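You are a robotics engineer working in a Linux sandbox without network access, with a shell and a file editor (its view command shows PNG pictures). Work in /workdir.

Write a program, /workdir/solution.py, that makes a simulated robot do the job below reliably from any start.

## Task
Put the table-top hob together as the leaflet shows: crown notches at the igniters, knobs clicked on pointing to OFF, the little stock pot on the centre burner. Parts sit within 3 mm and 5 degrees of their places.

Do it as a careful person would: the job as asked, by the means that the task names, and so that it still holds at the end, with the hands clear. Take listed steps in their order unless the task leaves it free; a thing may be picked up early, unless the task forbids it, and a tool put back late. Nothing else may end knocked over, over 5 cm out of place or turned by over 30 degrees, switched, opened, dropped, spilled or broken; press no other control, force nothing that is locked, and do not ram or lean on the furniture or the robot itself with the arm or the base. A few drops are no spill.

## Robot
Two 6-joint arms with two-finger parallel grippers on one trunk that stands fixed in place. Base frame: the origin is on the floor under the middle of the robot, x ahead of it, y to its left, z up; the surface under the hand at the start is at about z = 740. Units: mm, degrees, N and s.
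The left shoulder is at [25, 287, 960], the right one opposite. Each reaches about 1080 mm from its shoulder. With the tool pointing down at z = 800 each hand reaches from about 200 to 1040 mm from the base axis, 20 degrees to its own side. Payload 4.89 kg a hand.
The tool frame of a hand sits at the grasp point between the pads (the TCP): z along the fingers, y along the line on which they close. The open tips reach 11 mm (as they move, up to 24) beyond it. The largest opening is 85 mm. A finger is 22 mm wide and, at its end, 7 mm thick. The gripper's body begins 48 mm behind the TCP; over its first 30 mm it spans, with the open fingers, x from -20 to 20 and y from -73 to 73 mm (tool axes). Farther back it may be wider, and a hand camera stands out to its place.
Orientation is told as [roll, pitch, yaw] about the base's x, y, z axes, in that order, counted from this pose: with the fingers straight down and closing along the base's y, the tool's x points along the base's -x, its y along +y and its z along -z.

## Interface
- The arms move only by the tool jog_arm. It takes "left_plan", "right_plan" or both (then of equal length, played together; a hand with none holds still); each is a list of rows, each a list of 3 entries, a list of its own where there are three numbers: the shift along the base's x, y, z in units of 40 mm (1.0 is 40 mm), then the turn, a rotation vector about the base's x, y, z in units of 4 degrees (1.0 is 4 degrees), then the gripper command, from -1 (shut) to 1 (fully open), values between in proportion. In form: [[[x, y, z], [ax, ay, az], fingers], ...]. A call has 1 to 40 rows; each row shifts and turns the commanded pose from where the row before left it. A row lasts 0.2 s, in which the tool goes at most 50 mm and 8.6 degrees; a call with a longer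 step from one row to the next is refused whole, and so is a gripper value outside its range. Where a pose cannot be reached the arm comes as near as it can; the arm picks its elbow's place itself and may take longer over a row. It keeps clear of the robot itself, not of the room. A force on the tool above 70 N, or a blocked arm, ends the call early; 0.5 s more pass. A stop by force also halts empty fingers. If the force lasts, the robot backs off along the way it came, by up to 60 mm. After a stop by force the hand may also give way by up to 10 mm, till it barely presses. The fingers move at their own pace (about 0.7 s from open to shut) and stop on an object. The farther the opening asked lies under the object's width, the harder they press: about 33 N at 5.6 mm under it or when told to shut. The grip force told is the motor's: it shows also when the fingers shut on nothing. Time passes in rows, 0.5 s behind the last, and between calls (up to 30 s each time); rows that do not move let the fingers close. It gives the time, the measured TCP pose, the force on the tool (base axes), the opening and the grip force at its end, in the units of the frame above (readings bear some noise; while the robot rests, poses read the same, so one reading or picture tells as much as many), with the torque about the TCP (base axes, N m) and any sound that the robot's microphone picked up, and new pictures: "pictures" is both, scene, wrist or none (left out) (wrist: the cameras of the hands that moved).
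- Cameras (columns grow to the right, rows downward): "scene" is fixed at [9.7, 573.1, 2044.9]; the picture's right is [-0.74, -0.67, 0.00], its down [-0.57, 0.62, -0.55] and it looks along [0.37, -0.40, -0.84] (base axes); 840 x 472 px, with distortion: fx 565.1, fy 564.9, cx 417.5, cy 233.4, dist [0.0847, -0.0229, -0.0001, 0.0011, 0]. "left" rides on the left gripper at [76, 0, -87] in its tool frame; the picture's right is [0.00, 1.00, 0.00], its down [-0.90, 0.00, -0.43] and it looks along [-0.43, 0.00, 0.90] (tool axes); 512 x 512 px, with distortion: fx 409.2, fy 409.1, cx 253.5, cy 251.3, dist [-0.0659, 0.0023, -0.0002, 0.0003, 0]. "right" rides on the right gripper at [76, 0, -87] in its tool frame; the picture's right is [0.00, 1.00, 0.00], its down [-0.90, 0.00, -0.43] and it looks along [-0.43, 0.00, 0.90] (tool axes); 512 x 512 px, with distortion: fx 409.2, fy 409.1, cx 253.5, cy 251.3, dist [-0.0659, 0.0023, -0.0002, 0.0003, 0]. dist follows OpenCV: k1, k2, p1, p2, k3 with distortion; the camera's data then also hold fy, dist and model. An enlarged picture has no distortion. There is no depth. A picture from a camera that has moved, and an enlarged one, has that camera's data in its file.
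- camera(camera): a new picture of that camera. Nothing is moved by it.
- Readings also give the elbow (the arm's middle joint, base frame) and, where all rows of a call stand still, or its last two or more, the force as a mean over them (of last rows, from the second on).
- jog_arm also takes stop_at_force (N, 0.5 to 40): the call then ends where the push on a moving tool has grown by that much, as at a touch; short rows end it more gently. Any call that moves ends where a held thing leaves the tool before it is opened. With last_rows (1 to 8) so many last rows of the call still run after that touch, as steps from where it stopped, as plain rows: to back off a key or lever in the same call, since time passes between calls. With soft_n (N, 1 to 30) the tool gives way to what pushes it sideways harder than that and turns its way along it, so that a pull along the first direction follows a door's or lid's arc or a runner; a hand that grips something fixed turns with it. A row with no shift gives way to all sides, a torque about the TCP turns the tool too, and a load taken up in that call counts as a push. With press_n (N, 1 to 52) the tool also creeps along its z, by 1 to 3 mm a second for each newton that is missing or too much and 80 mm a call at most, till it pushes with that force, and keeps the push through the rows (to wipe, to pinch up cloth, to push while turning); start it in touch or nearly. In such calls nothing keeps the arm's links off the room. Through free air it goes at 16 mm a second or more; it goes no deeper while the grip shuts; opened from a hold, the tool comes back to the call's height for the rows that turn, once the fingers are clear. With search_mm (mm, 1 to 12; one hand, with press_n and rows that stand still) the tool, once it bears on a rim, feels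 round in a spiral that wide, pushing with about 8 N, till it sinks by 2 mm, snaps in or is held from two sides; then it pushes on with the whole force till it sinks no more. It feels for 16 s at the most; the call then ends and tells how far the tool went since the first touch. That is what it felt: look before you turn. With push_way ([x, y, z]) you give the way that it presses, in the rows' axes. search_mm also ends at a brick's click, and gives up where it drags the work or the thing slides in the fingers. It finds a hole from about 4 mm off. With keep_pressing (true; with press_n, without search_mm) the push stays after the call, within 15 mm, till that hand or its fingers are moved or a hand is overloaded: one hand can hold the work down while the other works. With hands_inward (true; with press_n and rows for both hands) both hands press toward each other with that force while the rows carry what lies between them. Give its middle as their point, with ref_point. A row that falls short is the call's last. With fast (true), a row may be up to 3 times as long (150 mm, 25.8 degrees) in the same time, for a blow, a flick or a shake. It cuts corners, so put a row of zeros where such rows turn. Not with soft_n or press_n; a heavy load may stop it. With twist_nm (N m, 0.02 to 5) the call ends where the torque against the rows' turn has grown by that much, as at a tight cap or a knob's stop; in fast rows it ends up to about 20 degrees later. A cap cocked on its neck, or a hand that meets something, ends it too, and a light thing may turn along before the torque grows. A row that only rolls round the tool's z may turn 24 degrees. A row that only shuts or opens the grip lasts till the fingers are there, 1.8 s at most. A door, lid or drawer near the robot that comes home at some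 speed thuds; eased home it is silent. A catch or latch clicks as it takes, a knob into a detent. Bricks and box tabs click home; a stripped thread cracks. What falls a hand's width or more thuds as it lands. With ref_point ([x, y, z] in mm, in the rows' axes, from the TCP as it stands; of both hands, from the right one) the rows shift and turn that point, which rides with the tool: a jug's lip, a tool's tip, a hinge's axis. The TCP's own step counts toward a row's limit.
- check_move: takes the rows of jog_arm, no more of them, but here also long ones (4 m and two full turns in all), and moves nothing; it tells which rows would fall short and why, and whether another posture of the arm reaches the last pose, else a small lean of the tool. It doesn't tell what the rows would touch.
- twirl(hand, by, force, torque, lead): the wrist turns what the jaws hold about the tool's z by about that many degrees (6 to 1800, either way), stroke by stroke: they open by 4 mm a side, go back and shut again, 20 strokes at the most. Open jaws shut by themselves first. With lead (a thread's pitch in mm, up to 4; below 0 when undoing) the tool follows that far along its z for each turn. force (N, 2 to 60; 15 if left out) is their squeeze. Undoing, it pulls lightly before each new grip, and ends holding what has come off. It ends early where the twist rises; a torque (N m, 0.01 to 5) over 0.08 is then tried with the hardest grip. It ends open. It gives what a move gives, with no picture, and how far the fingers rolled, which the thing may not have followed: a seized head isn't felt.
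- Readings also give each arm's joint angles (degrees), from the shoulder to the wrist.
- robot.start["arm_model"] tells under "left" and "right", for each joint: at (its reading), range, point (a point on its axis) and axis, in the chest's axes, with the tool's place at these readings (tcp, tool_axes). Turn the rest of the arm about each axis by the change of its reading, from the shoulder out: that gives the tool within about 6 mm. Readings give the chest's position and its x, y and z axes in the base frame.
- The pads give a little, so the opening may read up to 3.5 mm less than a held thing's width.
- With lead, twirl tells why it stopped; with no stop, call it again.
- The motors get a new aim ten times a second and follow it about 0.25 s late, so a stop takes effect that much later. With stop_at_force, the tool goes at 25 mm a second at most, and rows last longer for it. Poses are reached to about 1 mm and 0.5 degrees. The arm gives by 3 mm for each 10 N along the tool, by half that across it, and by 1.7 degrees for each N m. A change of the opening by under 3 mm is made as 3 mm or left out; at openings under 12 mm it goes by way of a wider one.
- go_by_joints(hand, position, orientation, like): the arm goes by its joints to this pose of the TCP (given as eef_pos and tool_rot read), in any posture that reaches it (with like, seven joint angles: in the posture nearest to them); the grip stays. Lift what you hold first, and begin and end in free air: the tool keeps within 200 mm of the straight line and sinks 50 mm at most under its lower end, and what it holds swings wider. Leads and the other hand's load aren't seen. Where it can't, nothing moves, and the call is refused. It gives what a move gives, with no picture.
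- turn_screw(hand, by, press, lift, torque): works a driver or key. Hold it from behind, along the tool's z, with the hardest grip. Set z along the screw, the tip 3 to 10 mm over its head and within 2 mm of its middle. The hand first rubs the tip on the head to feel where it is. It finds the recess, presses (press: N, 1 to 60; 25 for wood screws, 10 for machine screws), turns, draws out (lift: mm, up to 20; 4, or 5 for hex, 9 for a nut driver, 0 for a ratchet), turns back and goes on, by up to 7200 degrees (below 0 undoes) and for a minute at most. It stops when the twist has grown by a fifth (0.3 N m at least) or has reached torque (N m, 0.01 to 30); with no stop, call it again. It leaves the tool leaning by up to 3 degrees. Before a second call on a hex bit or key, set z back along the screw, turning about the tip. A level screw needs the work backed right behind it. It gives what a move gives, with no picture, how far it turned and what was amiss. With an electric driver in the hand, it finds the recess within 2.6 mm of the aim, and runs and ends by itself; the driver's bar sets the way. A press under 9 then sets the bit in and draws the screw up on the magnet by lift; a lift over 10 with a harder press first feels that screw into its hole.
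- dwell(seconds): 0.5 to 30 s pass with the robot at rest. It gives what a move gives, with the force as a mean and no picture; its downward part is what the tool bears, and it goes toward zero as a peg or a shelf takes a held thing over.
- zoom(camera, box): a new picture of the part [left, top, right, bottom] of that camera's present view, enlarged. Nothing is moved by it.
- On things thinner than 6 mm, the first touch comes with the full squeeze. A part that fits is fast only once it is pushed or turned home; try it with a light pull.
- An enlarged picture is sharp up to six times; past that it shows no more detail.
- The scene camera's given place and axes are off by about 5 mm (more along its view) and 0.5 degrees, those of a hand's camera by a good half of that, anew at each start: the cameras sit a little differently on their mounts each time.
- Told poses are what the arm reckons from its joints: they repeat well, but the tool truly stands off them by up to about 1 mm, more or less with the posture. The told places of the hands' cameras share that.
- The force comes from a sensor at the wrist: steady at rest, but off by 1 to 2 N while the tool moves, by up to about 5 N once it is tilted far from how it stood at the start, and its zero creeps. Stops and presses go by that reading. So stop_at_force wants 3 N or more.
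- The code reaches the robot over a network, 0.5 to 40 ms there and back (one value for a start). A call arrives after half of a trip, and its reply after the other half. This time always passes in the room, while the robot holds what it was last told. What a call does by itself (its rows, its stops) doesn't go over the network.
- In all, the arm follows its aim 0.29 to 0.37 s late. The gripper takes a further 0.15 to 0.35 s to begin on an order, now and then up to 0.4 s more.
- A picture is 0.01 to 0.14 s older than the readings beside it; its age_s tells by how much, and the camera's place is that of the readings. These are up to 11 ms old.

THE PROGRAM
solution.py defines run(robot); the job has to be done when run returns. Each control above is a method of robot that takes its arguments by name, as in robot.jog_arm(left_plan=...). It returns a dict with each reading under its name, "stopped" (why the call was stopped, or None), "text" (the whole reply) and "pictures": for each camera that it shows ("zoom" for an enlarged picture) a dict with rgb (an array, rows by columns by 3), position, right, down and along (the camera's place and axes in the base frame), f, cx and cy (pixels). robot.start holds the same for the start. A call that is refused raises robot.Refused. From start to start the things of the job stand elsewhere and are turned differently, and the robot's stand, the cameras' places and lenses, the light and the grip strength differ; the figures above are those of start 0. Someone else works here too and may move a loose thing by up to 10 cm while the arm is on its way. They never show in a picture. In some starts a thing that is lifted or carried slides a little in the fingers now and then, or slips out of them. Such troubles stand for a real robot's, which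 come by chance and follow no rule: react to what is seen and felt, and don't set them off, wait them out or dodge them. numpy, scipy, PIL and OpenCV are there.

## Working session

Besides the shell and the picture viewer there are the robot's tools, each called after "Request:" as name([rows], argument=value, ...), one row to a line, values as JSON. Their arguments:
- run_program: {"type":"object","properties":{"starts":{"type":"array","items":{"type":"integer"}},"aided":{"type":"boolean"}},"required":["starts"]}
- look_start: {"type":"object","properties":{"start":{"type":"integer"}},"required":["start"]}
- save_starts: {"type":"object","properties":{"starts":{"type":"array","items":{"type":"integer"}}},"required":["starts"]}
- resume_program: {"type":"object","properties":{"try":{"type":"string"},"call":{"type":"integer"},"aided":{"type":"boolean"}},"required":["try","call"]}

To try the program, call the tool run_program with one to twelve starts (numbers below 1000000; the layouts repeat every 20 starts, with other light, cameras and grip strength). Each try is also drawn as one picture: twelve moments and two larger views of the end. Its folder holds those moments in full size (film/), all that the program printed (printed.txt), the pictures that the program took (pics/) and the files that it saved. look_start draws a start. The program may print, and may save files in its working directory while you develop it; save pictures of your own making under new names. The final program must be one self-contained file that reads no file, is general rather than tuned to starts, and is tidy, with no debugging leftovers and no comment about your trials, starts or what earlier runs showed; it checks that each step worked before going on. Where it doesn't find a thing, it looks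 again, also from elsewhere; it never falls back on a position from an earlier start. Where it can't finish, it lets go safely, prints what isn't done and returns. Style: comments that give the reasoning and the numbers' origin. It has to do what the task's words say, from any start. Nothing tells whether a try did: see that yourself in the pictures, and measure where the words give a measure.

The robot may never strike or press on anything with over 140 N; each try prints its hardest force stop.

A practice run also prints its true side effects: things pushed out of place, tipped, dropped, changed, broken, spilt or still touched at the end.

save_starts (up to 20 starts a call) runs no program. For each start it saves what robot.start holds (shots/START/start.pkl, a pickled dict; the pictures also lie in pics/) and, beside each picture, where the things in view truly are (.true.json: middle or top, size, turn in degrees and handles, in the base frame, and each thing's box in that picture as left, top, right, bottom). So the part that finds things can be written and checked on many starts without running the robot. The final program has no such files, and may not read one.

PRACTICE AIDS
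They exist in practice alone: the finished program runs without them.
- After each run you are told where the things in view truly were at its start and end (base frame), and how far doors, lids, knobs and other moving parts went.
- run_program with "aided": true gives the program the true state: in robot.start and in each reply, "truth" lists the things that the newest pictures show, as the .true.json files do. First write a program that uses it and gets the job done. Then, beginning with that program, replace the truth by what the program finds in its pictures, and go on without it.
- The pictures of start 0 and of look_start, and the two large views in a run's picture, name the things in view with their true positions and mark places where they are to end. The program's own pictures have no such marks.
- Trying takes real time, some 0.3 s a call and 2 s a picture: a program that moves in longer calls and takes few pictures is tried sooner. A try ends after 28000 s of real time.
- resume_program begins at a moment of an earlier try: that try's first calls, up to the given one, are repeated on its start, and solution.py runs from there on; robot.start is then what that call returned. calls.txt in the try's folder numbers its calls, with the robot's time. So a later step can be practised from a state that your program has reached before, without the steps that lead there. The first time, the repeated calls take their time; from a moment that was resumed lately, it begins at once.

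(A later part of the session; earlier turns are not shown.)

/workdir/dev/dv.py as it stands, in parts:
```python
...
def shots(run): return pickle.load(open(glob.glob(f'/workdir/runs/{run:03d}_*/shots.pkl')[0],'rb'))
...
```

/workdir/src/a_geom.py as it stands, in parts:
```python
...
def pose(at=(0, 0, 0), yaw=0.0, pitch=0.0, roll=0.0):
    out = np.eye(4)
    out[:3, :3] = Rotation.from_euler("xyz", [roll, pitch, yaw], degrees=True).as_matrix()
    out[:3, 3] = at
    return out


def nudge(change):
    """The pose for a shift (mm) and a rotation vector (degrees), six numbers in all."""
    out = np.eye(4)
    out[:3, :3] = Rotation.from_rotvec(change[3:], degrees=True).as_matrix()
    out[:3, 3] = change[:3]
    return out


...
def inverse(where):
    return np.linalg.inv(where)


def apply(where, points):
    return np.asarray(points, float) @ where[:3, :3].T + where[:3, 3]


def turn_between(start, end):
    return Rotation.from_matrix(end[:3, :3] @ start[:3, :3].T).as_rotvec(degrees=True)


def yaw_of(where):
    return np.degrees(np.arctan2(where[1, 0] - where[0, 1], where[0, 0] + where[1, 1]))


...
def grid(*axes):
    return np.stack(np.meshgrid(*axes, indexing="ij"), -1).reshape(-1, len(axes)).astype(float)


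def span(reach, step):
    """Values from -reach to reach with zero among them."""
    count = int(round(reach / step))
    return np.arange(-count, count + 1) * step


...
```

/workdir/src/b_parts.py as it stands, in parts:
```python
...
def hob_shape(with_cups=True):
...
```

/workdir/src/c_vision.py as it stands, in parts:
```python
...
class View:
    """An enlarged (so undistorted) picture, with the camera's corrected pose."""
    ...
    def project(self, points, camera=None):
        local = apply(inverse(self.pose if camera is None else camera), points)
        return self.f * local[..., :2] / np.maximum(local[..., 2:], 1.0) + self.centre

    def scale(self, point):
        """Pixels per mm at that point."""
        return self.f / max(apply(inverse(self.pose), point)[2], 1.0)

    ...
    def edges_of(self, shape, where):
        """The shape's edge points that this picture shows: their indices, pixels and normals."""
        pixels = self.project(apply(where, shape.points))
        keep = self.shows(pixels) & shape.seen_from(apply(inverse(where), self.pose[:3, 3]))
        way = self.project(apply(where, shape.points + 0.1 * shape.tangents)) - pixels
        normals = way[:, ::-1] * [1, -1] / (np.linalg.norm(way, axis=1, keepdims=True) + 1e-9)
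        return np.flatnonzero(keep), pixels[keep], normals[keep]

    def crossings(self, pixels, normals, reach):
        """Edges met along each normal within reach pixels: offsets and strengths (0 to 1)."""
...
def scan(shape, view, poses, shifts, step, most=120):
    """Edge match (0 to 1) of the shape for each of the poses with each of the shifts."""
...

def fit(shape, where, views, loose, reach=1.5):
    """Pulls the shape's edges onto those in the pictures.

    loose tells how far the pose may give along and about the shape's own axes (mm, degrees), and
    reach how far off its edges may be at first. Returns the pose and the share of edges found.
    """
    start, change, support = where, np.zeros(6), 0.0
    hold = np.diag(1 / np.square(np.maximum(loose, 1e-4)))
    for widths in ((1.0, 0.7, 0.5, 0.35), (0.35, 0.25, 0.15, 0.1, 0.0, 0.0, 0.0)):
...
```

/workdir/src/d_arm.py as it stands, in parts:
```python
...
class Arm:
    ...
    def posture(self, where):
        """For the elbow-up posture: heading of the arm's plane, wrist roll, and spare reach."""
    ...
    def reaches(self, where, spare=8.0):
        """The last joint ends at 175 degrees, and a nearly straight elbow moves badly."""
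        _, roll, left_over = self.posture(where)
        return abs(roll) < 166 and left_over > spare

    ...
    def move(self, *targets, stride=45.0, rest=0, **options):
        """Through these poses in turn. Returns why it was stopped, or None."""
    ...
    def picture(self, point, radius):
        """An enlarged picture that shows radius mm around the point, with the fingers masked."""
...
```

View /workdir/start0/pics/000_scene.png

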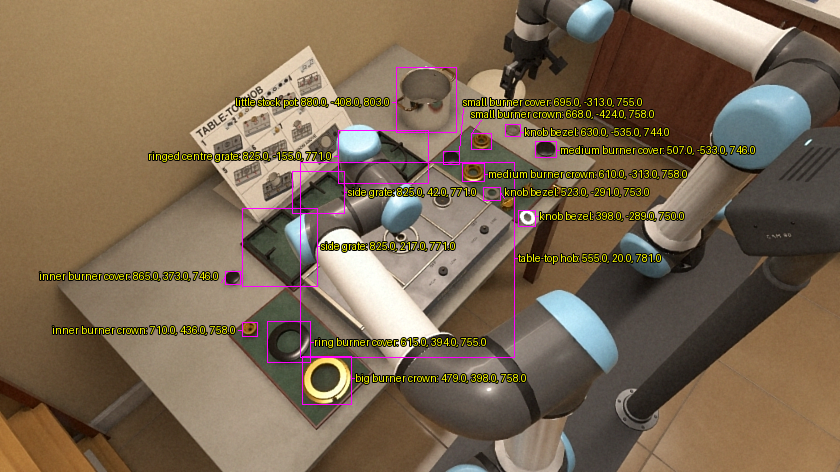

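```bash
cd /workdir && sed -n 1,60p all_truth.txt; ls runs/003_start0 runs/004_start0 runs/005_start0 runs/006_start0 pics; cat dev/m3.py; cat dev/e4.py
```

```text
== 0 [539.1, 154.1, 1039.6] [526.4, -346.8, 1116.8] [   9.7  573.1 2044.9] [0.2, -0.2, 960.1]
   table-top hob [555, 20, 781] [500, 290, 82] -90.0  740.0
   small burner crown [668, -424, 758] [56, 56, 19] 157.0  749.0
   small burner cover [695, -313, 755] [48, 48, 12] -90.0  749.0
   medium burner crown [610, -313, 758] [63, 63, 19] 140.0  749.0
   medium burner cover [507, -533, 746] [58, 58, 12] -50.0  740.0
   big burner crown [479, 398, 758] [111, 111, 19] 68.0  749.0
   ring burner cover [615, 394, 755] [100, 100, 12] -92.0  749.0
   inner burner crown [710, 436, 758] [33, 33, 19] -92.0  749.0
   inner burner cover [865, 373, 746] [38, 38, 12] -109.0  740.0
   side grate [825, 217, 771] [140, 198, 45] -90.0  749.0
   ringed centre grate [825, -155, 771] [178, 198, 45] -90.0  749.0
   side grate [825, 42, 771] [140, 198, 45] -90.0  749.0
   knob bezel [523, -291, 753] [44, 44, 8] -90.0  749.0
   knob bezel [630, -535, 744] [44, 44, 8] 173.0  740.0
   knob bezel [398, -289, 750] [44, 44, 8] -7.0 15 740.0
   little stock pot [880, -408, 803] [222, 158, 127] -93.0  740.0
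== 1 [535.3, 166.0, 1027.8] [581.6, -325.2, 1008.8] [ 204.8  893.5 1456. ] [0.0, -0.1, 960.0]
   table-top hob [555, 70, 781] [500, 290, 82] -90.0  740.0
   small burner crown [612, -409, 758] [56, 56, 19] -173.0  749.0
   small burner cover [695, -263, 755] [48, 48, 12] -90.0  749.0
   medium burner crown [610, -263, 758] [63, 63, 19] 140.0  749.0
   medium burner cover [734, -488, 746] [58, 58, 12] -15.0  740.0
   big burner crown [445, 447, 758] [111, 111, 19] -176.0  749.0
   ring burner cover [613, 440, 755] [100, 100, 12] -90.0  749.0
   inner burner crown [707, 485, 758] [33, 33, 19] -90.0  749.0
   inner burner cover [785, 589, 746] [38, 38, 12] -94.0  740.0
   side grate [825, 267, 771] [140, 198, 45] -90.0  749.0
   ringed centre grate [825, -105, 771] [178, 198, 45] -90.0  749.0
   side grate [825, 92, 771] [140, 198, 45] -90.0  749.0
   knob bezel [523, -241, 753] [44, 44, 8] -90.0  749.0
   knob bezel [523, -310, 753] [44, 44, 8] -90.0  749.0
   knob bezel [411, -380, 753] [44, 44, 8] 84.0  749.0
   little stock pot [878, -361, 803] [222, 158, 127] -98.0  740.0
== 2 [549.9, 105.7, 1099.1] [513.1, -373.5, 1109.6] [ 477.8  296.3 1887.5] [0.0, 0.0, 959.9]
   table-top hob [605, 20, 781] [500, 290, 82] -90.0  740.0
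   small burner crown [645, -413, 758] [56, 56, 19] -103.0  749.0
   small burner cover [745, -313, 755] [48, 48, 12] -90.0  749.0
   medium burner crown [660, -313, 758] [63, 63, 19] 140.0  749.0
   medium burner cover [745, -407, 755] [58, 58, 12] -90.0  749.0
   big burner crown [502, 364, 758] [111, 111, 19] 38.0  749.0
   ring burner cover [663, 390, 755] [100, 100, 12] -90.0  749.0
   inner burner crown [757, 435, 758] [33, 33, 19] -90.0  749.0
   inner burner cover [757, 350, 755] [38, 38, 12] -90.0  749.0
   side grate [875, 217, 771] [140, 198, 45] -90.0  749.0
   ringed centre grate [875, -155, 771] [178, 198, 45] -90.0  749.0
   side grate [875, 42, 771] [140, 198, 45] -90.0  749.0
   knob bezel [710, -530, 744] [44, 44, 8] -89.0  740.0
   knob bezel [646, -514, 744] [44, 44, 8] 177.0  740.0
   knob bezel [570, -543, 744] [44, 44, 8] 27.0  740.0
   little stock pot [906, -397, 803] [222, 158, 127] -100.0  740.0
== 3 [615.2, 185.5, 1060.2] [635.2, -274.5, 1011.9] [  287.7 -1072.3  2303.6] [0.1, -0.1, 959.9]
   table-top hob [655, 120, 781] [500, 290, 82] -90.0  740.0
   small burner crown [710, -307, 758] [56, 56, 19] -20.0  749.0
   small burner cover [795, -213, 755] [48, 48, 12] -90.0  749.0
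   medium burner crown [710, -213, 758] [63, 63, 19] 140.0  749.0
   medium burner cover [786, -420, 746] [58, 58, 12] 177.0  740.0
   big burner crown [528, 492, 758] [111, 111, 19] -104.0  749.0
   ring burner cover [713, 490, 755] [100, 100, 12] -90.0  749.0
   inner burner crown [807, 535, 758] [33, 33, 19] -90.0  749.0
pics:
leaf.png
m.png
m2.png
scenes0.png
scenes1.png
scenes2.png
scenes3.png

runs/003_start0:
bez0.png
bez1.png
big0.png
big1.png
calls.txt
film
film.png
hob_c0.png
hob_c1.png
hob_kc0.png
hob_kc1.png
hob_kl0.png
hob_kl1.png
hob_l0.png
hob_l1.png
hob_top.png
icov0.png
icov1.png
inner0.png
inner1.png
knob0.png
knob1.png
leaf0.png
leaf1.png
leaf2.png
leaf3.png
leaf4.png
leaf5.png
leaf6.png
leaf7.png
mcov0.png
mcov1.png
med0.png
med1.png
pics
printed.txt
ring0.png
ring1.png
shots.pkl
small0.png
small1.png
solution.py

runs/004_start0:
c0.png
c1.png
calls.txt
film
film.png
g0.png
g1.png
g2.png
h0.png
h1.png
h2.png
p0.png
p1.png
pics
printed.txt
r0.png
r1.png
shots.pkl
solution.py

runs/005_start0:
cal_left0.png
cal_left1.png
cal_left2.png
cal_left3.png
cal_left4.png
cal_left5.png
cal_left6.png
cal_left7.png
cal_right0.png
cal_right1.png
cal_right2.png
cal_right3.png
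cal_right4.png
cal_right5.png
cal_right6.png
cal_right7.png
calls.txt
film
film.png
gripA.png
gripB.png
gripC.png
gripD.png
gripE.png
gripF.png
pics
printed.txt
shots.pkl
solution.py

runs/006_start0:
bez_in.png
bez_side.png
bez_under.png
big_in.png
big_side.png
big_under.png
calls.txt
film
film.png
icov_in.png
icov_side.png
icov_under.png
inner_in.png
inner_side.png
inner_under.png
knob_in.png
knob_side.png
knob_under.png
mcov_in.png
mcov_side.png
mcov_under.png
med_in.png
med_side.png
med_under.png
pics
printed.txt
ring_in.png
ring_side.png
ring_under.png
scov_in.png
scov_side.png
scov_under.png
shots.pkl
small_in.png
small_side.png
small_under.png
solution.py
exec(open('/workdir/dev/dv.py').read())
S3,S4,S5,S6=shots(3),shots(4),shots(5),shots(6)
M={h:np.load(f'/workdir/dev/mount0_{h}.npy') for h in ('left','right')}
def V(p): return View(p,nudge(M[p['hand']][:6]))
H=pose((588,20,800))@nudge(M['left'][6:]); H=pose(H[:3,3])
def plane(v,W,o,eu,ev,ur,vr,k,tick=5):
    """rectify onto plane; u to the right, v up"""
    us=np.arange(ur[0],ur[1],1/k); vs=np.arange(vr[1],vr[0],-1/k)
    P=np.array(o,float)+us[None,:,None]*np.array(eu,float)+vs[:,None,None]*np.array(ev,float)
    v.smooth=v.rgb; im=v.sample(v.project(apply(W,P))); im=(255*(im/255)**.6).astype(np.uint8)[...,::-1].copy(); ov=im.copy()
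    for t in np.arange(np.ceil(ur[0]/tick)*tick,ur[1],tick):
        c=int(round((t-ur[0])*k)); cv2.line(ov,(c,0),(c,9999),(255,255,0),1); cv2.putText(im,f'{t:.0f}',(c+1,len(vs)-3),0,.33,(0,0,255),1)
    for t in np.arange(np.ceil(vr[0]/tick)*tick,vr[1],tick):
        c=int(round((vr[1]-t)*k)); cv2.line(ov,(0,c),(9999,c),(255,255,0),1); cv2.putText(im,f'{t:.0f}',(1,c-2),0,.33,(0,0,255),1)
    return cv2.addWeighted(im,.8,ov,.2,0)
if __name__=='__main__':
    Hr=pose((pose((588,20,800))@nudge(M['right'][6:]))[:3,3])
    ims=[plane(V(S3['hob_kc1']),H,(-145,0,0),(0,-1,0),(0,0,1),(-20,20),(-8,27),11),
     plane(V(S4['r0']),Hr,(0,-167,0),(1,0,0),(0,0,1),(5,45),(-8,27),11),
     plane(V(S3['hob_l1']),H,(25,167,0),(0,-1,0),(0,0,1),(-20,20),(-8,27),11),
     plane(V(S3['hob_c1']),H,(52,0,0),(0,-1,0),(0,0,1),(-20,20),(-8,27),11)]
    tile(ims,4,'/workdir/pics/m.png')
    # rails: 1-D edge positions from several views, triangulated
    def line_fit(name,pt,dirn,views):
        pass
    ims=[]
    for z in (0,5):
      for key,S in (('wide_left0',S5),('wide_left3',S5)):
        pass
    v=V(S3['hob_top'])
    G=pose((825,217,749)); G2=pose((825,-155,749))
    ims=[plane(V(S4['g0']),G,(0,0,45),(0,-1,0),(1,0,0),(-80,80),(-105,105),3.6,10),plane(V(S4['g0']),G,(0,0,20),(0,-1,0),(1,0,0),(-80,80),(-105,105),3.6,10),plane(V(S4['c0']),G2,(0,0,45),(0,-1,0),(1,0,0),(-95,95),(-105,105),3.6,10)]
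    a=np.hstack(ims)
    b=plane(V(S4['g2']),G,(0,3.5,0),(1,0,0),(0,0,1),(-110,110),(0,50),4,10)
    c=plane(V(S4['g2']),G,(0,70,0),(1,0,0),(0,0,1),(-110,110),(-5,45),4,10)
    d=plane(V(S4['c1']),G2,(-3.5,0,0),(0,-1,0),(0,0,1),(-110,110),(0,50),4,10)
    e=plane(V(S4['g1']),G,(-3.5,0,0),(0,-1,0),(0,0,1),(-110,110),(0,50),4,10)
    bb=np.vstack([np.hstack([b,c]),np.hstack([d,e])]); m=cv2.imread('/workdir/pics/m.png')
    W=max(a.shape[1],bb.shape[1],m.shape[1]); pad=lambda i:cv2.copyMakeBorder(i,0,0,0,W-i.shape[1],0)
    cv2.imwrite('/workdir/pics/m.png',np.vstack([pad(m),pad(a),pad(bb)]))
def tip(w): return 11+np.sqrt(57.5**2-(w/2-5.6)**2)-44
def run(robot):
    x = Ex(robot)
    def show(h, name, P, ztip, w, yaw, rad, off=(0,0,0), op=14):
        o = 'left' if h=='right' else 'right'; sg = 1 if h=='left' else -1
        p = np.array([P[0],P[1],ztip+tip(w)])
        x.mv(h, [p[0],p[1],1000], (0,0,yaw), g=min(w+op,85))
        x.mv(h, p+[0,0,15]); x.mv(h, p, step=3, stop_at_force=5)
        r0 = x.grip(h, 0)
        x.mv(h, p+[0,0,20], step=5); r=x.mv(h, hold=3)
        print('##', name, 'w', r[h+'_grip_width'], r[h+'_grip_force'], 'F', r[h+'_contact_force'], r[h+'_moment'], r[h+'_tool_rot'])
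        x.mv(h, [p[0],p[1],1000], step=25)
        x.mv(h, [600,sg*60,1000], step=25, hold=2)
        r = robot.camera(camera=h); x.shots[name+'_in'] = dict(r['pictures'][h], hand=h); cv2.imwrite(name+'_in.png', r['pictures'][h]['rgb'][...,::-1])
        C = np.array([600,sg*60,1000-tip(w)])+off
        x.mv(o, [600,-sg*300,1050], (0,0,sg*60))
        x.look(o, C, 330, rad, name+'_side', yaw=sg*90, tilt=90)
        x.look(o, C, 330, rad, name+'_under', yaw=sg*90, tilt=108)
        x.mv(o, [600,-sg*350,1050], (0,0,sg*60))
        x.mv(h, [p[0],p[1],1000], step=25)
        x.mv(h, p+[0,0,10], step=25); x.mv(h, p-[0,0,2], step=3, stop_at_force=8)
        x.grip(h, min(w+op,85)); x.mv(h, [p[0],p[1],1000]); x.mv(h,[600,sg*350,1050],(0,0,-sg*60))
    show('right','small',[668,-424],760.5,42,90,35)
    show('right','med',[610,-313],760.5,51,90,38)
    show('right','scov',[695,-313],753,48,90,35)
    show('right','mcov',[507,-533],744,58,90,35)
    show('right','bez',[630,-535],742,44,90,35)
    show('right','knob',[465,-285],768,9,-13+90,35)
    show('left','inner',[710,436],756,33,-90,30)
    show('left','icov',[865,373],744,38,-90,30)
    show('left','big',[479+41,398],760.5,17,-90,62,(-41,0,0))
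    show('left','ring',[615+40,394],752,20,-90,62,(-40,0,0))
    x.save()
```

```bash
cd /workdir && cat > dev/lay.py <<'E'
import json,glob,numpy as np
for s in range(20):
    T={}
    for f in glob.glob(f'shots/{s}/pics/*.true.json'):
        d=json.load(open(f)); d=d if isinstance(d,list) else d.get('things',d)
        for t in d: T[json.dumps([t['name'],np.round(t.get('middle',t.get('top'))).tolist()])]=t
    if s==0: print(list(T.values())[0])
    hob=[t for t in T.values() if 'hob' in t['name']][0]['middle']
    print(s,np.round(hob).astype(int).tolist(),end=': ')
    for t in T.values():
        if 'hob' in t['name']: continue
        n=t['name'].replace('burner ','').replace('knob bezel','bz').replace('little stock ','').replace('crown','cr').replace('cover','cv').replace('ringed centre grate','Gc').replace('side grate','Gs').replace('medium','m').replace('small','s').replace(' ','')
        m=np.array(t['middle'])-[hob[0]+32.5,hob[1],0]
        print(f"{n}({m[0]:.0f},{m[1]:.0f}" + (f",{t.get('turn',0)+90:.0f}°" if n[0] in 'Gp' else '')+")",end=' ')
    print()
E
python dev/lay.py
```

```text
AttributeError: 'NoneType' object has no attribute 'rint'

The above exception was the direct cause of the following exception:

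Traceback (most recent call last):
  File "/workdir/dev/lay.py", line 6, in <module>
    for t in d: T[json.dumps([t['name'],np.round(t.get('middle',t.get('top'))).tolist()])]=t
                                        ~~~~~~~~^^^^^^^^^^^^^^^^^^^^^^^^^^^^^^
TypeError: loop of ufunc does not support argument 0 of type NoneType which has no callable rint method
```

View /workdir/pics/leaf.png

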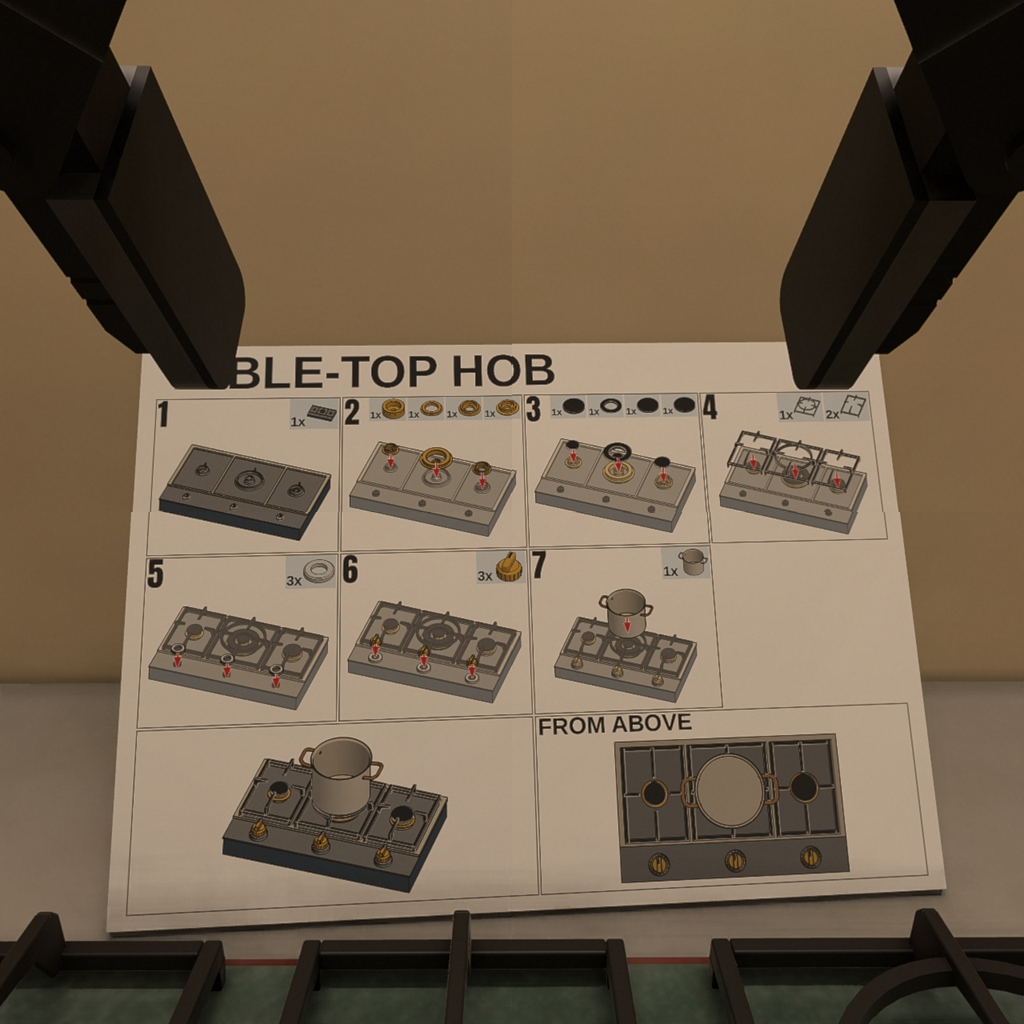

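```bash
cd /workdir && cat > dev/lay.py <<'E'
import re,numpy as np
out={}
for l in open('all_truth.txt'):
    if l.startswith('=='): s=int(l.split()[1]); out[s]=[]; continue
    m=re.match(r'\s+(.*?) \[(.*?)\] \[(.*?)\] (\S+)(.*)',l)
    out[s].append((m[1],np.array(eval(m[2])),float(m[4]),m[5].split()))
for s,T in out.items():
    hob=[t for t in T if 'hob' in t[0]][0][1]
    print(s,(hob[:2]+[32,0]).tolist(),end=': ')
    for n,p,y,r in T:
        if 'hob' in n: continue
        n=n.replace('burner ','').replace('knob bezel','bz').replace('little stock ','').replace('crown','cr').replace('cover','cv').replace('ringed centre grate','Gc').replace('side grate','Gs').replace('medium','m').replace('small','s').replace(' ','')
        m=p-[hob[0]+32.5,hob[1],0]
        print(f"{n}({m[0]:.0f},{m[1]:.0f}" + (f",{y+90:.0f}°" if n[0] in 'Gp' else '')+(f",t{r[0]}" if len(r)>1 else '')+")",end=' ')
    print()
E
python dev/lay.py; head -c 700 shots/0/pics/000_left.true.json; python - <<'E'
import pickle
s=pickle.load(open('/workdir/shots/0/start.pkl','rb')); print(s.keys()); print(s['arm_model']['left'])
E
```

```text
0 [587, 20]: scr(80,-444) scv(108,-333) mcr(22,-333) mcv(-80,-553) bigcr(-108,378) ringcv(28,374) innercr(122,416) innercv(278,353) Gs(238,197,0°) Gc(238,-175,0°) Gs(238,22,0°) bz(-64,-311) bz(42,-555) bz(-190,-309,t15) pot(292,-428,-3°) 
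1 [587, 70]: scr(24,-479) scv(108,-333) mcr(22,-333) mcv(146,-558) bigcr(-142,377) ringcv(26,370) innercr(120,415) innercv(198,519) Gs(238,197,0°) Gc(238,-175,0°) Gs(238,22,0°) bz(-64,-311) bz(-64,-380) bz(-176,-450) pot(290,-431,-8°) 
2 [637, 20]: scr(8,-433) scv(108,-333) mcr(22,-333) mcv(108,-427) bigcr(-136,344) ringcv(26,370) innercr(120,415) innercv(120,330) Gs(238,197,0°) Gc(238,-175,0°) Gs(238,22,0°) bz(72,-550) bz(8,-534) bz(-68,-563) pot(268,-417,-10°) 
3 [687, 120]: scr(22,-427) scv(108,-333) mcr(22,-333) mcv(98,-540) bigcr(-160,372) ringcv(26,370) innercr(120,415) innercv(222,408) Gs(238,197,0°) Gc(238,-175,0°) Gs(238,22,0°) bz(-136,-462) bz(120,-402) bz(-100,-558) pot(270,-428,14°) 
4 [637, 170]: scr(82,-518) scv(110,-346) mcr(22,-333) mcv(108,-427) bigcr(-158,376) ringcv(26,370) innercr(120,415) innercv(-76,510) Gs(238,197,0°) Gc(238,-175,0°) Gs(238,22,0°) bz(-64,-311) bz(16,-431) bz(-6,-511) pot(278,-410,1°) 
5 [587, 70]: scr(22,-427) scv(70,-528) mcr(22,-333) mcv(-30,-561) bigcr(-118,394) ringcv(26,370) innercr(120,415) innercv(120,330) Gs(238,197,0°) Gc(238,-175,0°) Gs(238,22,0°) bz(-64,-311) bz(-64,-380) bz(-64,-449) pot(254,-419,-3°) 
6 [737, 120]: scr(22,-427) scv(108,-333) mcr(22,-333) mcv(108,-427) bigcr(-110,370) ringcv(26,370) innercr(120,415) innercv(120,330) Gs(238,197,0°) Gc(238,-175,0°) Gs(238,22,0°) bz(-80,-544) bz(-66,-328) bz(-64,-449) pot(268,-413,0°) 
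7 [637, -30]: scr(20,-450) scv(108,-333) mcr(22,-333) mcv(114,-458) bigcr(-156,390) ringcv(26,370) innercr(120,415) innercv(318,364) Gs(238,197,0°) Gc(238,-175,0°) Gs(238,22,0°) bz(-64,-311) bz(-38,-552) bz(-126,-552) pot(288,-423,0°) 
8 [587, -30]: scr(22,-427) scv(108,-333) mcr(22,-333) mcv(108,-427) bigcr(-146,345) ringcv(26,370) innercr(120,415) innercv(120,330) Gs(276,281,260°,t3) Gc(238,-175,0°) Gs(238,22,0°) bz(-132,-451) bz(62,-540) bz(-120,-542) pot(266,-411,-8°) 
9 [637, 20]: scr(96,-432) scv(120,-321) mcr(22,-333) mcv(-138,-563) bigcr(-110,370) ringcv(26,370) innercr(120,415) innercv(120,330) Gs(238,197,0°) Gc(238,-175,0°) Gs(238,22,0°) bz(-64,-311) bz(-38,-524) bz(56,-559) pot(266,-407,-1°) 
10 [587, 70]: scr(22,-427) scv(110,-356) mcr(22,-333) mcv(8,-558) bigcr(-142,362) ringcv(26,370) innercr(120,415) innercv(286,383) Gs(238,197,0°) Gc(252,-177,90°) Gs(238,22,0°) bz(-64,-311) bz(-102,-550) bz(-64,-449) pot(268,-435,9°) 
11 [687, 170]: scr(6,-429) scv(122,-315) mcr(22,-333) mcv(108,-427) bigcr(-140,359) ringcv(26,370) innercr(120,415) innercv(216,379) Gs(238,197,0°) Gc(238,-175,0°) Gs(238,22,0°) bz(-64,-311) bz(-102,-467) bz(82,-541) pot(266,-426,-4°) 
12 [687, 170]: scr(22,-427) scv(-44,-536) mcr(22,-333) mcv(108,-427) bigcr(-110,370) ringcv(26,370) innercr(120,415) innercv(120,330) Gs(272,358,102°,t3) Gc(238,-175,0°) Gs(238,22,0°) bz(-158,-565) bz(-54,-413) bz(96,-495,t14) pot(280,-427,-7°) 
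13 [537, -30]: scr(90,-552) scv(-54,-550) mcr(22,-333) mcv(108,-427) bigcr(-126,400) ringcv(26,370) innercr(120,415) innercv(240,365) Gs(238,197,0°) Gc(238,-175,0°) Gs(238,22,0°) bz(-64,-311) bz(-64,-380) bz(-142,-550) pot(254,-436,2°) 
14 [587, 120]: scr(96,-531) scv(108,-333) mcr(22,-333) mcv(108,-427) bigcr(-154,353) ringcv(26,370) innercr(120,415) innercv(120,330) Gs(238,197,0°) Gc(252,-179,4°) Gs(238,22,0°) bz(-118,-553) bz(6,-557) bz(2,-468) pot(256,-415,-3°) 
15 [687, 70]: scr(22,-427) scv(-100,-400) mcr(22,-333) mcv(108,-427) bigcr(-136,380) ringcv(26,370) innercr(120,415) innercv(226,366) Gs(238,197,0°) Gc(238,-175,0°) Gs(238,22,0°) bz(142,-549) bz(-152,-531) bz(70,-556) pot(270,-416,2°) 
16 [587, 20]: scr(22,-427) scv(112,-362) mcr(22,-333) mcv(116,-448) bigcr(-116,334) ringcv(26,370) innercr(120,415) innercv(276,411) Gs(238,197,0°) Gc(238,-175,0°) Gs(238,22,0°) bz(-64,-311) bz(48,-553) bz(-74,-459) pot(292,-419,-7°) 
17 [587, 70]: scr(22,-427) scv(114,-325) mcr(22,-333) mcv(108,-427) bigcr(-126,380) ringcv(26,370) innercr(120,415) innercv(214,373) Gs(238,197,0°) Gc(238,-175,0°) Gs(238,22,0°) bz(-68,-303) bz(-64,-380) bz(106,-541) pot(284,-435,20°) 
18 [587, 20]: scr(-16,-452) scv(76,-560) mcr(22,-333) mcv(108,-427) bigcr(-134,363) ringcv(26,370) innercr(120,415) innercv(212,428) Gs(290,212,91°,t3) Gc(238,-175,0°) Gs(238,22,0°) bz(-64,-311) bz(110,-302) bz(-48,-534) pot(280,-420,-10°) 
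19 [687, 20]: scr(22,-427) scv(130,-521) mcr(22,-333) mcv(108,-427) bigcr(-152,348) ringcv(26,370) innercr(120,415) innercv(352,351) Gs(238,197,0°) Gc(238,-175,0°) Gs(238,22,0°) bz(-64,-311) bz(112,-341) bz(-128,-546) pot(284,-433,1°) 
{"time_s": 0.0, "things": [{"name": "table-top hob", "centre": [555.0, 20.0, 781.0], "size": [500.0, 290.0, 82.0], "yaw": -90.0, "tilt": 0, "foot_top_z": [740.0, 822.0], "box": [-17, -17, 429, 332]}, {"name": "small burner crown", "centre": [668.0, -424.0, 758.0], "size": [56.0, 56.0, 19.0], "yaw": 157.0, "tilt": 0, "foot_top_z": [749.0, 768.0]}, {"name": "small burner cover", "centre": [695.0, -313.0, 755.0], "size": [48.0, 48.0, 12.0], "yaw": -90.0, "tilt": 0, "foot_top_z": [749.0, 761.0]}, {"name": "medium burner crown", "centre": [610.0, -313.0, 758.0], "size": [63.0, 63.0, 19.0], "yaw": 140.0, "tilt": 0, "foot_top_z": [749.0, 768.0]}, {"name": "medium burner cover", "centre": [507.0, -5dict_keys(['stopped', 'text', 't', 'left_eef_pos', 'left_tool_rot', 'left_contact_force', 'left_moment', 'left_grip_width', 'left_grip_force', 'left_joint angles', 'left_elbow', 'right_eef_pos', 'right_tool_rot', 'right_contact_force', 'right_moment', 'right_grip_width', 'right_grip_force', 'right_joint angles', 'right_elbow', 'chest position', 'chest axes', 'pictures', 'arm_model'])
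{'at': [14.89, 7.06, 0.0, 97.72, 104.76, 89.99, 14.91], 'range': [[-170.0, 170.0], [-95.0, 112.0], [0.0, 0.0], [2.0, 164.0], [-66.0, 273.0], [-170.0, 170.0], [-175.0, 175.0]], 'point': [[60.0, 420.0, 0.0], [24.5, 286.6, 0.0], [24.5, 286.6, 0.0], [108.7, 399.8, 421.8], [475.0, 302.4, 321.8], [442.4, 179.7, 321.8], [539.0, 154.0, 221.7]], 'axis': [[0.0, 0.0, -1.0], [0.257, 0.9664, 0.0], [0.0, 0.0, 0.0], [0.257, 0.9664, 0.0], [-0.257, -0.9664, 0.0], [0.9664, -0.257, -0.0003], [0.0003, 0.0, 1.0]], 'slides': [False, False, False, False, False, False, False], 'tcp': [539.0, 154.0, 79.7], 'tool_axes': [[-1.0, -0.0004, 0.0003], [-0.0004, 1.0, 0.0], [-0.0003, 0.0, -1.0]]}
```

```bash
cd /workdir && python - <<'E'
import pickle,glob
for r in (3,5):
    S=pickle.load(open(glob.glob(f'runs/{r:03d}_*/shots.pkl')[0],'rb'))
    print([(k,v['rgb'].shape[:2],round(v['f'])) for k,v in S.items()][:30])
E
cat dev/e3.py; head -20 runs/005_start0/calls.txt
```

```text
[('hob_top', (512, 512), 391), ('hob_c0', (512, 512), 966), ('hob_c1', (512, 512), 970), ('hob_l0', (512, 512), 1684), ('hob_l1', (512, 512), 1670), ('hob_kl0', (512, 512), 1671), ('hob_kl1', (512, 512), 1671), ('hob_kc0', (512, 512), 1671), ('hob_kc1', (512, 512), 1670), ('big0', (512, 512), 893), ('big1', (512, 512), 969), ('ring0', (512, 512), 998), ('ring1', (512, 512), 1054), ('inner0', (512, 512), 2432), ('inner1', (512, 512), 2488), ('icov0', (512, 512), 2367), ('icov1', (512, 512), 2488), ('small0', (512, 512), 1631), ('small1', (512, 512), 1834), ('med0', (512, 512), 1459), ('med1', (512, 512), 1671), ('mcov0', (512, 512), 1631), ('mcov1', (512, 512), 1848), ('bez0', (512, 512), 2110), ('bez1', (512, 512), 2349), ('knob0', (512, 512), 1971), ('knob1', (512, 512), 2090)]
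[('cal_left0', (512, 512), 637), ('wide_left0', (512, 512), 409), ('cal_left1', (512, 512), 635), ('wide_left1', (512, 512), 409), ('cal_left2', (512, 512), 636), ('wide_left2', (512, 512), 409), ('cal_left3', (512, 512), 635), ('wide_left3', (512, 512), 409), ('cal_left4', (512, 512), 639), ('wide_left4', (512, 512), 409), ('cal_left5', (512, 512), 637), ('wide_left5', (512, 512), 409), ('cal_left6', (512, 512), 639), ('wide_left6', (512, 512), 409), ('cal_left7', (512, 512), 637), ('wide_left7', (512, 512), 409), ('cal_right0', (512, 512), 637), ('wide_right0', (512, 512), 409), ('cal_right1', (512, 512), 635), ('wide_right1', (512, 512), 409), ('cal_right2', (512, 512), 637), ('wide_right2', (512, 512), 409), ('cal_right3', (512, 512), 635), ('wide_right3', (512, 512), 409), ('cal_right4', (512, 512), 635), ('wide_right4', (512, 512), 409), ('cal_right5', (512, 512), 637), ('wide_right5', (512, 512), 409), ('cal_right6', (512, 512), 634), ('wide_right6', (512, 512), 409)]
def tip(w): return 11+np.sqrt(57.5**2-(w/2-5.6)**2)-44
def run(robot):
    x = Ex(robot)
    x.mv('right', [500,-450,1100])
    # hob views for calibration
    for h in ('left','right'):
        for i,(yaw,tilt) in enumerate(((0,5),(0,45),(80,25),(150,25),(60,40),(-60,40),(-130,25),(-60,10))):
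            sg = 1 if h=='left' else -1
            if i==5: x.mv(h,[560,20,1000],(0,0,0))
            x.look(h, [560,20,805], 330, 130, f'cal_{h}{i}', yaw=yaw*sg*0.9, tilt=tilt)
            r = robot.camera(camera=h); x.shots[f'wide_{h}{i}'] = dict(r['pictures'][h], hand=h)
        x.mv(h,[500,450*sg,1050],(0,0,0))
    # fine moves
    x.mv('left',[600,600,820],(0,0,0))
    for k in range(3): x.mv('left',[600,600,820],(0,0,0))
    for k in range(2): x.mv('left',meas=False)
    for k in range(4): x.mv('left',[600+0.3*(k+1),600,820],meas=False)
    for w in (85,60,40,20,0):
        x.mv('left',[600,600,745+tip(w)+3],g=w,hold=4)
        x.mv('left',[600,600,735+tip(w)],step=1.5,stop_at_force=3)
        x.mv('left',[600,600,780])
    x.mv('left',[600,0,1050],(0,0,0),g=85)
    x.mv('right',[600,-400,1050],(0,0,60))
    x.look('right',[580,0,1120],480,150,'gripA',yaw=90,tilt=90)
    x.mv('left',[600,0,1050],(0,0,90),g=85)
    x.zoom('right',[600,0,1120],150,'gripB')
    x.zoom('right',[600,0,1080],85,'gripC')
    x.mv('left',g=40,hold=3)
    x.zoom('right',[600,0,1080],85,'gripD')
    x.mv('left',g=7,hold=3)
    x.zoom('right',[600,0,1080],85,'gripE')
    x.mv('left',[600,0,1050],(0,0,0),g=40,hold=3)
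    x.zoom('right',[600,0,1080],85,'gripF')
    x.save()
1 1.3 s jog_arm
2 3.1 s jog_arm
3 3.2 s zoom
4 3.2 s camera
5 5.5 s jog_arm
6 5.5 s zoom
7 5.6 s camera
8 8.7 s jog_arm
9 8.7 s zoom
10 8.8 s camera
11 11.4 s jog_arm
12 11.5 s zoom
13 11.5 s camera
14 14.8 s jog_arm
15 14.8 s zoom
16 14.9 s camera
17 17.1 s jog_arm
18 19.6 s jog_arm
19 19.7 s zoom
20 19.7 s camera
```

View /workdir/pics/scenes1.png

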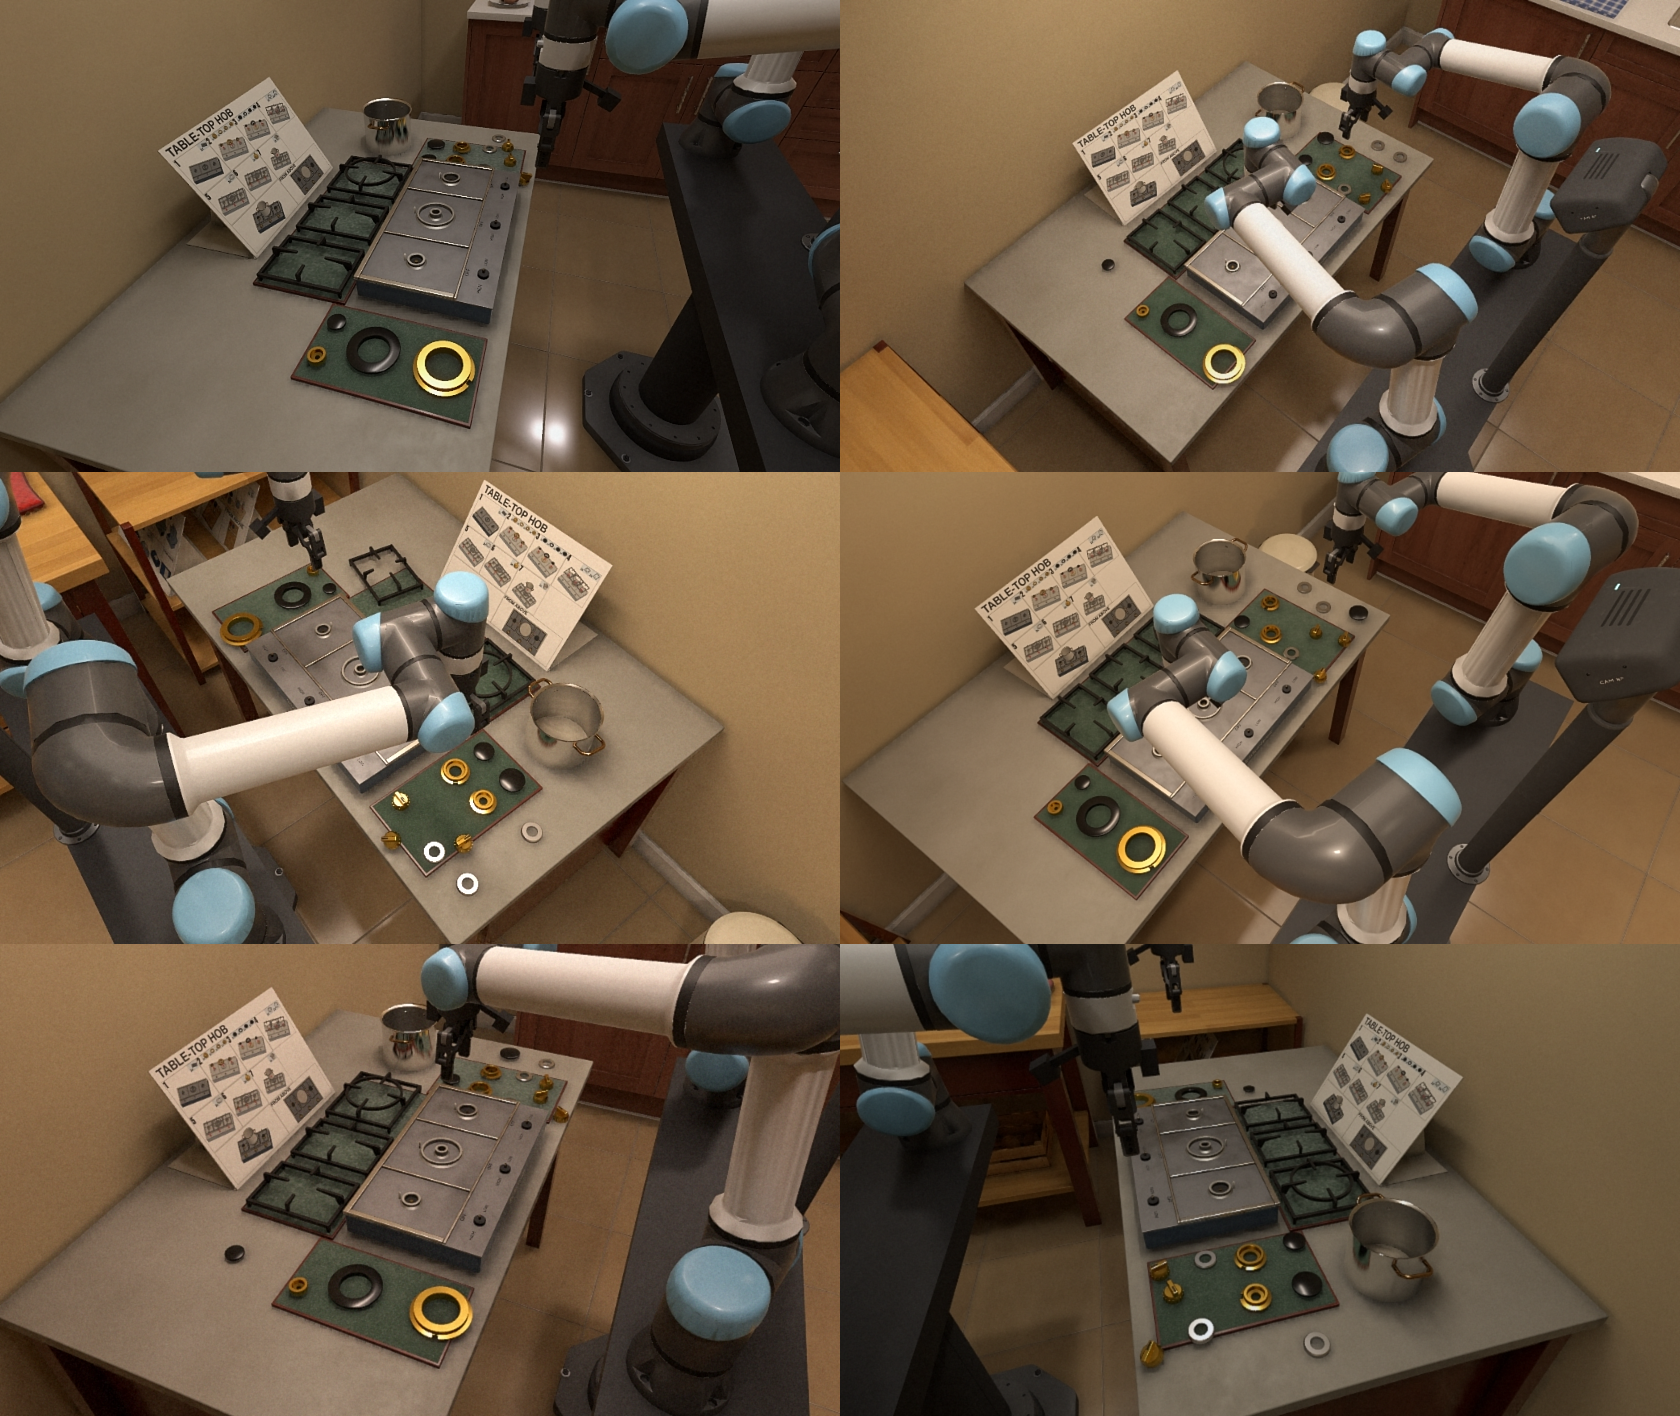

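```bash
cd /workdir && python - <<'E'
import re
s=open('src/c_vision.py').read()
a=s.index('def fit(')
s=s[:a]+'''def fit(shape, where, views, loose, reach=1.5, mount_loose=(0,) * 6):
    """Pulls the shape's edges onto those in the pictures.

    loose tells how far the pose may give along and about the shape's own axes (mm, degrees), and
    reach how far off its edges may be at first. With mount_loose the camera's place on the hand
    gives too, and the views are corrected. Returns the pose and the share of edges found.
    """
    loose = np.r_[loose, mount_loose].astype(float)
    axes = np.eye(12)[loose > 0]
    hold = np.diag(loose[loose > 0] ** -2)
    start, cameras, change = where, [view.pose for view in views], np.zeros(len(axes))

    def pixels_at(view, camera, points, change):
        full = change @ axes
        return view.project(apply(start @ nudge(full[:6]), points), camera @ nudge(full[6:]))

    for widths in ((1.0, 0.7, 0.5, 0.35), (0.35, 0.25, 0.15, 0.1, 0.0, 0.0, 0.0)):
        base, sights = change.copy(), []
        for view, camera in zip(views, cameras):
            index, pixels, normals = view.edges_of(shape, where)
            if len(index) < 12:
                continue
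            pixel_reach = reach * view.scale(where[:3, 3])
            moved = [pixels_at(view, camera, shape.points[index], base + 0.01 * axis)
                     for axis in np.eye(len(axes))]
            slopes = ((np.array(moved) - pixels) * normals).sum(2).T / 0.01
            found = view.crossings(pixels, normals, 2 * widths[0] * pixel_reach + 3)
            sights.append((slopes, pixel_reach, *found))
        if not sights:
            return start, 0.0
        for width in widths:
            matrix, pull, hits = hold.copy(), -hold @ change, []
            for slopes, pixel_reach, offsets, strengths in sights:
                sigma = max(width * pixel_reach, 0.8)
                misses = offsets - (slopes @ (change - base))[:, None]
                weights = strengths * np.exp(-0.5 * (misses / sigma) ** 2)
                hits.append((strengths * (np.abs(misses) < 1.3)).max(1))
                # The 0.15 lets an edge that isn't there count as missing.
                weights /= (weights.sum(1, keepdims=True) + 0.15) * sigma**2
                matrix += slopes.T @ (weights.sum(1)[:, None] * slopes)
                pull += slopes.T @ (weights * misses).sum(1)
            change = change + np.linalg.solve(matrix, pull)
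        where = start @ nudge((change @ axes)[:6])
        for view, camera in zip(views, cameras):
            view.pose = camera @ nudge((change @ axes)[6:])
    return where, float(np.concatenate(hits).mean())
'''
open('src/c_vision.py','w').write(s)
E
python - <<'E'
import pickle,numpy as np
exec(open('/workdir/dev/dv.py').read())
for k in (0,1,5):
  s=pickle.load(open(f'/workdir/shots/{k}/start.pkl','rb'))
  for h in ('left','right'):
    r,p,y=s[h+'_tool_rot']; at=pose(s[h+'_eef_pos'],y,p,r)
    v=View(s['pictures'][h],np.eye(4)); L=inverse(at)@v.told
    print(k,h,L[:3,3],turn_between(LENS,L), s['pictures'][h]['f'])
E
cat > dev/e5.py <<'E'

import pickle, time
def viewpoint(point, distance, yaw, tilt):
    return pose(point, yaw, -tilt) @ pose((0, 0, distance)) @ pose(yaw=90, roll=180) @ inverse(LENS)

def run(robot):
    arms = {s: Arm(robot, s) for s in ("left", "right")}
    L, R = arms["left"], arms["right"]
    log = {}
    def keep(name, v, arm):
        log[name] = dict(rgb=v.rgb.astype(np.uint8), f=v.f, cx=v.centre[0], cy=v.centre[1], right=v.told[:3,0], down=v.told[:3,1], along=v.told[:3,2], position=v.told[:3,3], hand=arm.side, at=arm.at, blocked=v.blocked)
        return v
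    park = lambda a: a.move(pose((430, a.sign*560, 1100)))
    park(R)
    P = np.array([600, 70, 803.])
    L.move(viewpoint(P, 540, 0, 15), rest=1)
    v = keep('hob', L.picture(P, 999), L)
    hob = hob_shape()
    t=time.process_time()
    yaws = span(24, 3); shifts = grid(span(250, 4), span(250, 4), [0])
    sc = scan(hob, v, [pose(P, y) for y in yaws], shifts, 4, most=200)
    i, j = np.unravel_index(sc.argmax(), sc.shape)
    H, sup = fit(hob, pose(P + shifts[j], yaws[i]), [v], (5,5,5,.3,.3,2), reach=5)
    print('hob', H[:3,3].round(1), round(yaw_of(H),2), 'score', sc.max().round(2), 'sup', round(sup,2), 'cpu', round(time.process_time()-t,1))
    for arm, other in ((L,R),(R,L)):
        views=[]
        C = apply(H, (-30,0,0))
        for k,(yaw,tilt) in enumerate(((0,5),(-20,45),(-85,35),(-140,20),(50,30))):
            w = viewpoint(C, 330, yaw*arm.sign, tilt)
            if not arm.reaches(w): print('unreach', arm.side, k, arm.posture(w)); continue
            st = arm.move(w, rest=1)
            if st: print(st)
            views.append(keep(f'cal_{arm.side}{k}', arm.picture(C, 150), arm))
        t=time.process_time()
        Ha = H
        for reach in (5, 2):
            Ha, sup = fit(hob, Ha, views, (5,5,5,.3,.3,1), reach, (3,3,3,.4,.4,.4))
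        arm.mount = inverse(views[0].told) @ views[0].pose
        log['mount_'+arm.side] = arm.mount; log['hob_'+arm.side] = Ha
        print(arm.side, Ha[:3,3].round(2), turn_between(np.eye(4),Ha).round(2), 'mount', arm.mount[:3,3].round(2), turn_between(np.eye(4),arm.mount).round(2), round(sup,2), 'cpu', round(time.process_time()-t,1))
        spots = [(0,400),(260,400),(240,110)] if arm is L else [(-10,-430),(270,-420),(240,-130)]
        for k,(x,y) in enumerate(spots):
            C = apply(Ha,(x,y,-55))
            for tilt in (10,15,20,25,30,35,40):
                yaw = np.degrees(np.arctan2(*(C-arm.base)[1::-1]))
                w = viewpoint(C, 450, yaw, tilt)
                if arm.reaches(w): break
            st = arm.move(w, rest=1)
            if st: print(st)
            keep(f'{arm.side}{k}', arm.picture(C, 999), arm)
            if k==0 :
                for q,(dx,dy) in enumerate(((-1,-1),(-1,1),(1,-1),(1,1))):
                    keep(f'{arm.side}{k}q{q}', arm.picture(C+(dx*100,dy*80,0), 140), arm)
        park(arm)
    pickle.dump(log, open('shots.pkl','wb'))
    print('t', L.reply['t'], R.reply['t'])
E
cat src/*.py dev/e5.py > solution.py
```

```text
0 left [-77.1   0.1  87.1] [ 0.01 -0.    0.02] 409.2
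0 right [-76.75   0.09  87.73] [-0.05  0.03 -0.05] 409.2
1 left [-76.1  -0.6  86.9] [0.01 0.07 0.05] 409.2
1 right [-76.    -0.27  87.3 ] [-0.    0.03  0.05] 409.2
5 left [-76.2  -0.6  86.8] [ 0.   -0.06  0.09] 409.2
5 right [-76.4  -0.3  87.5] [ 0.01 -0.06  0.06] 409.2
```

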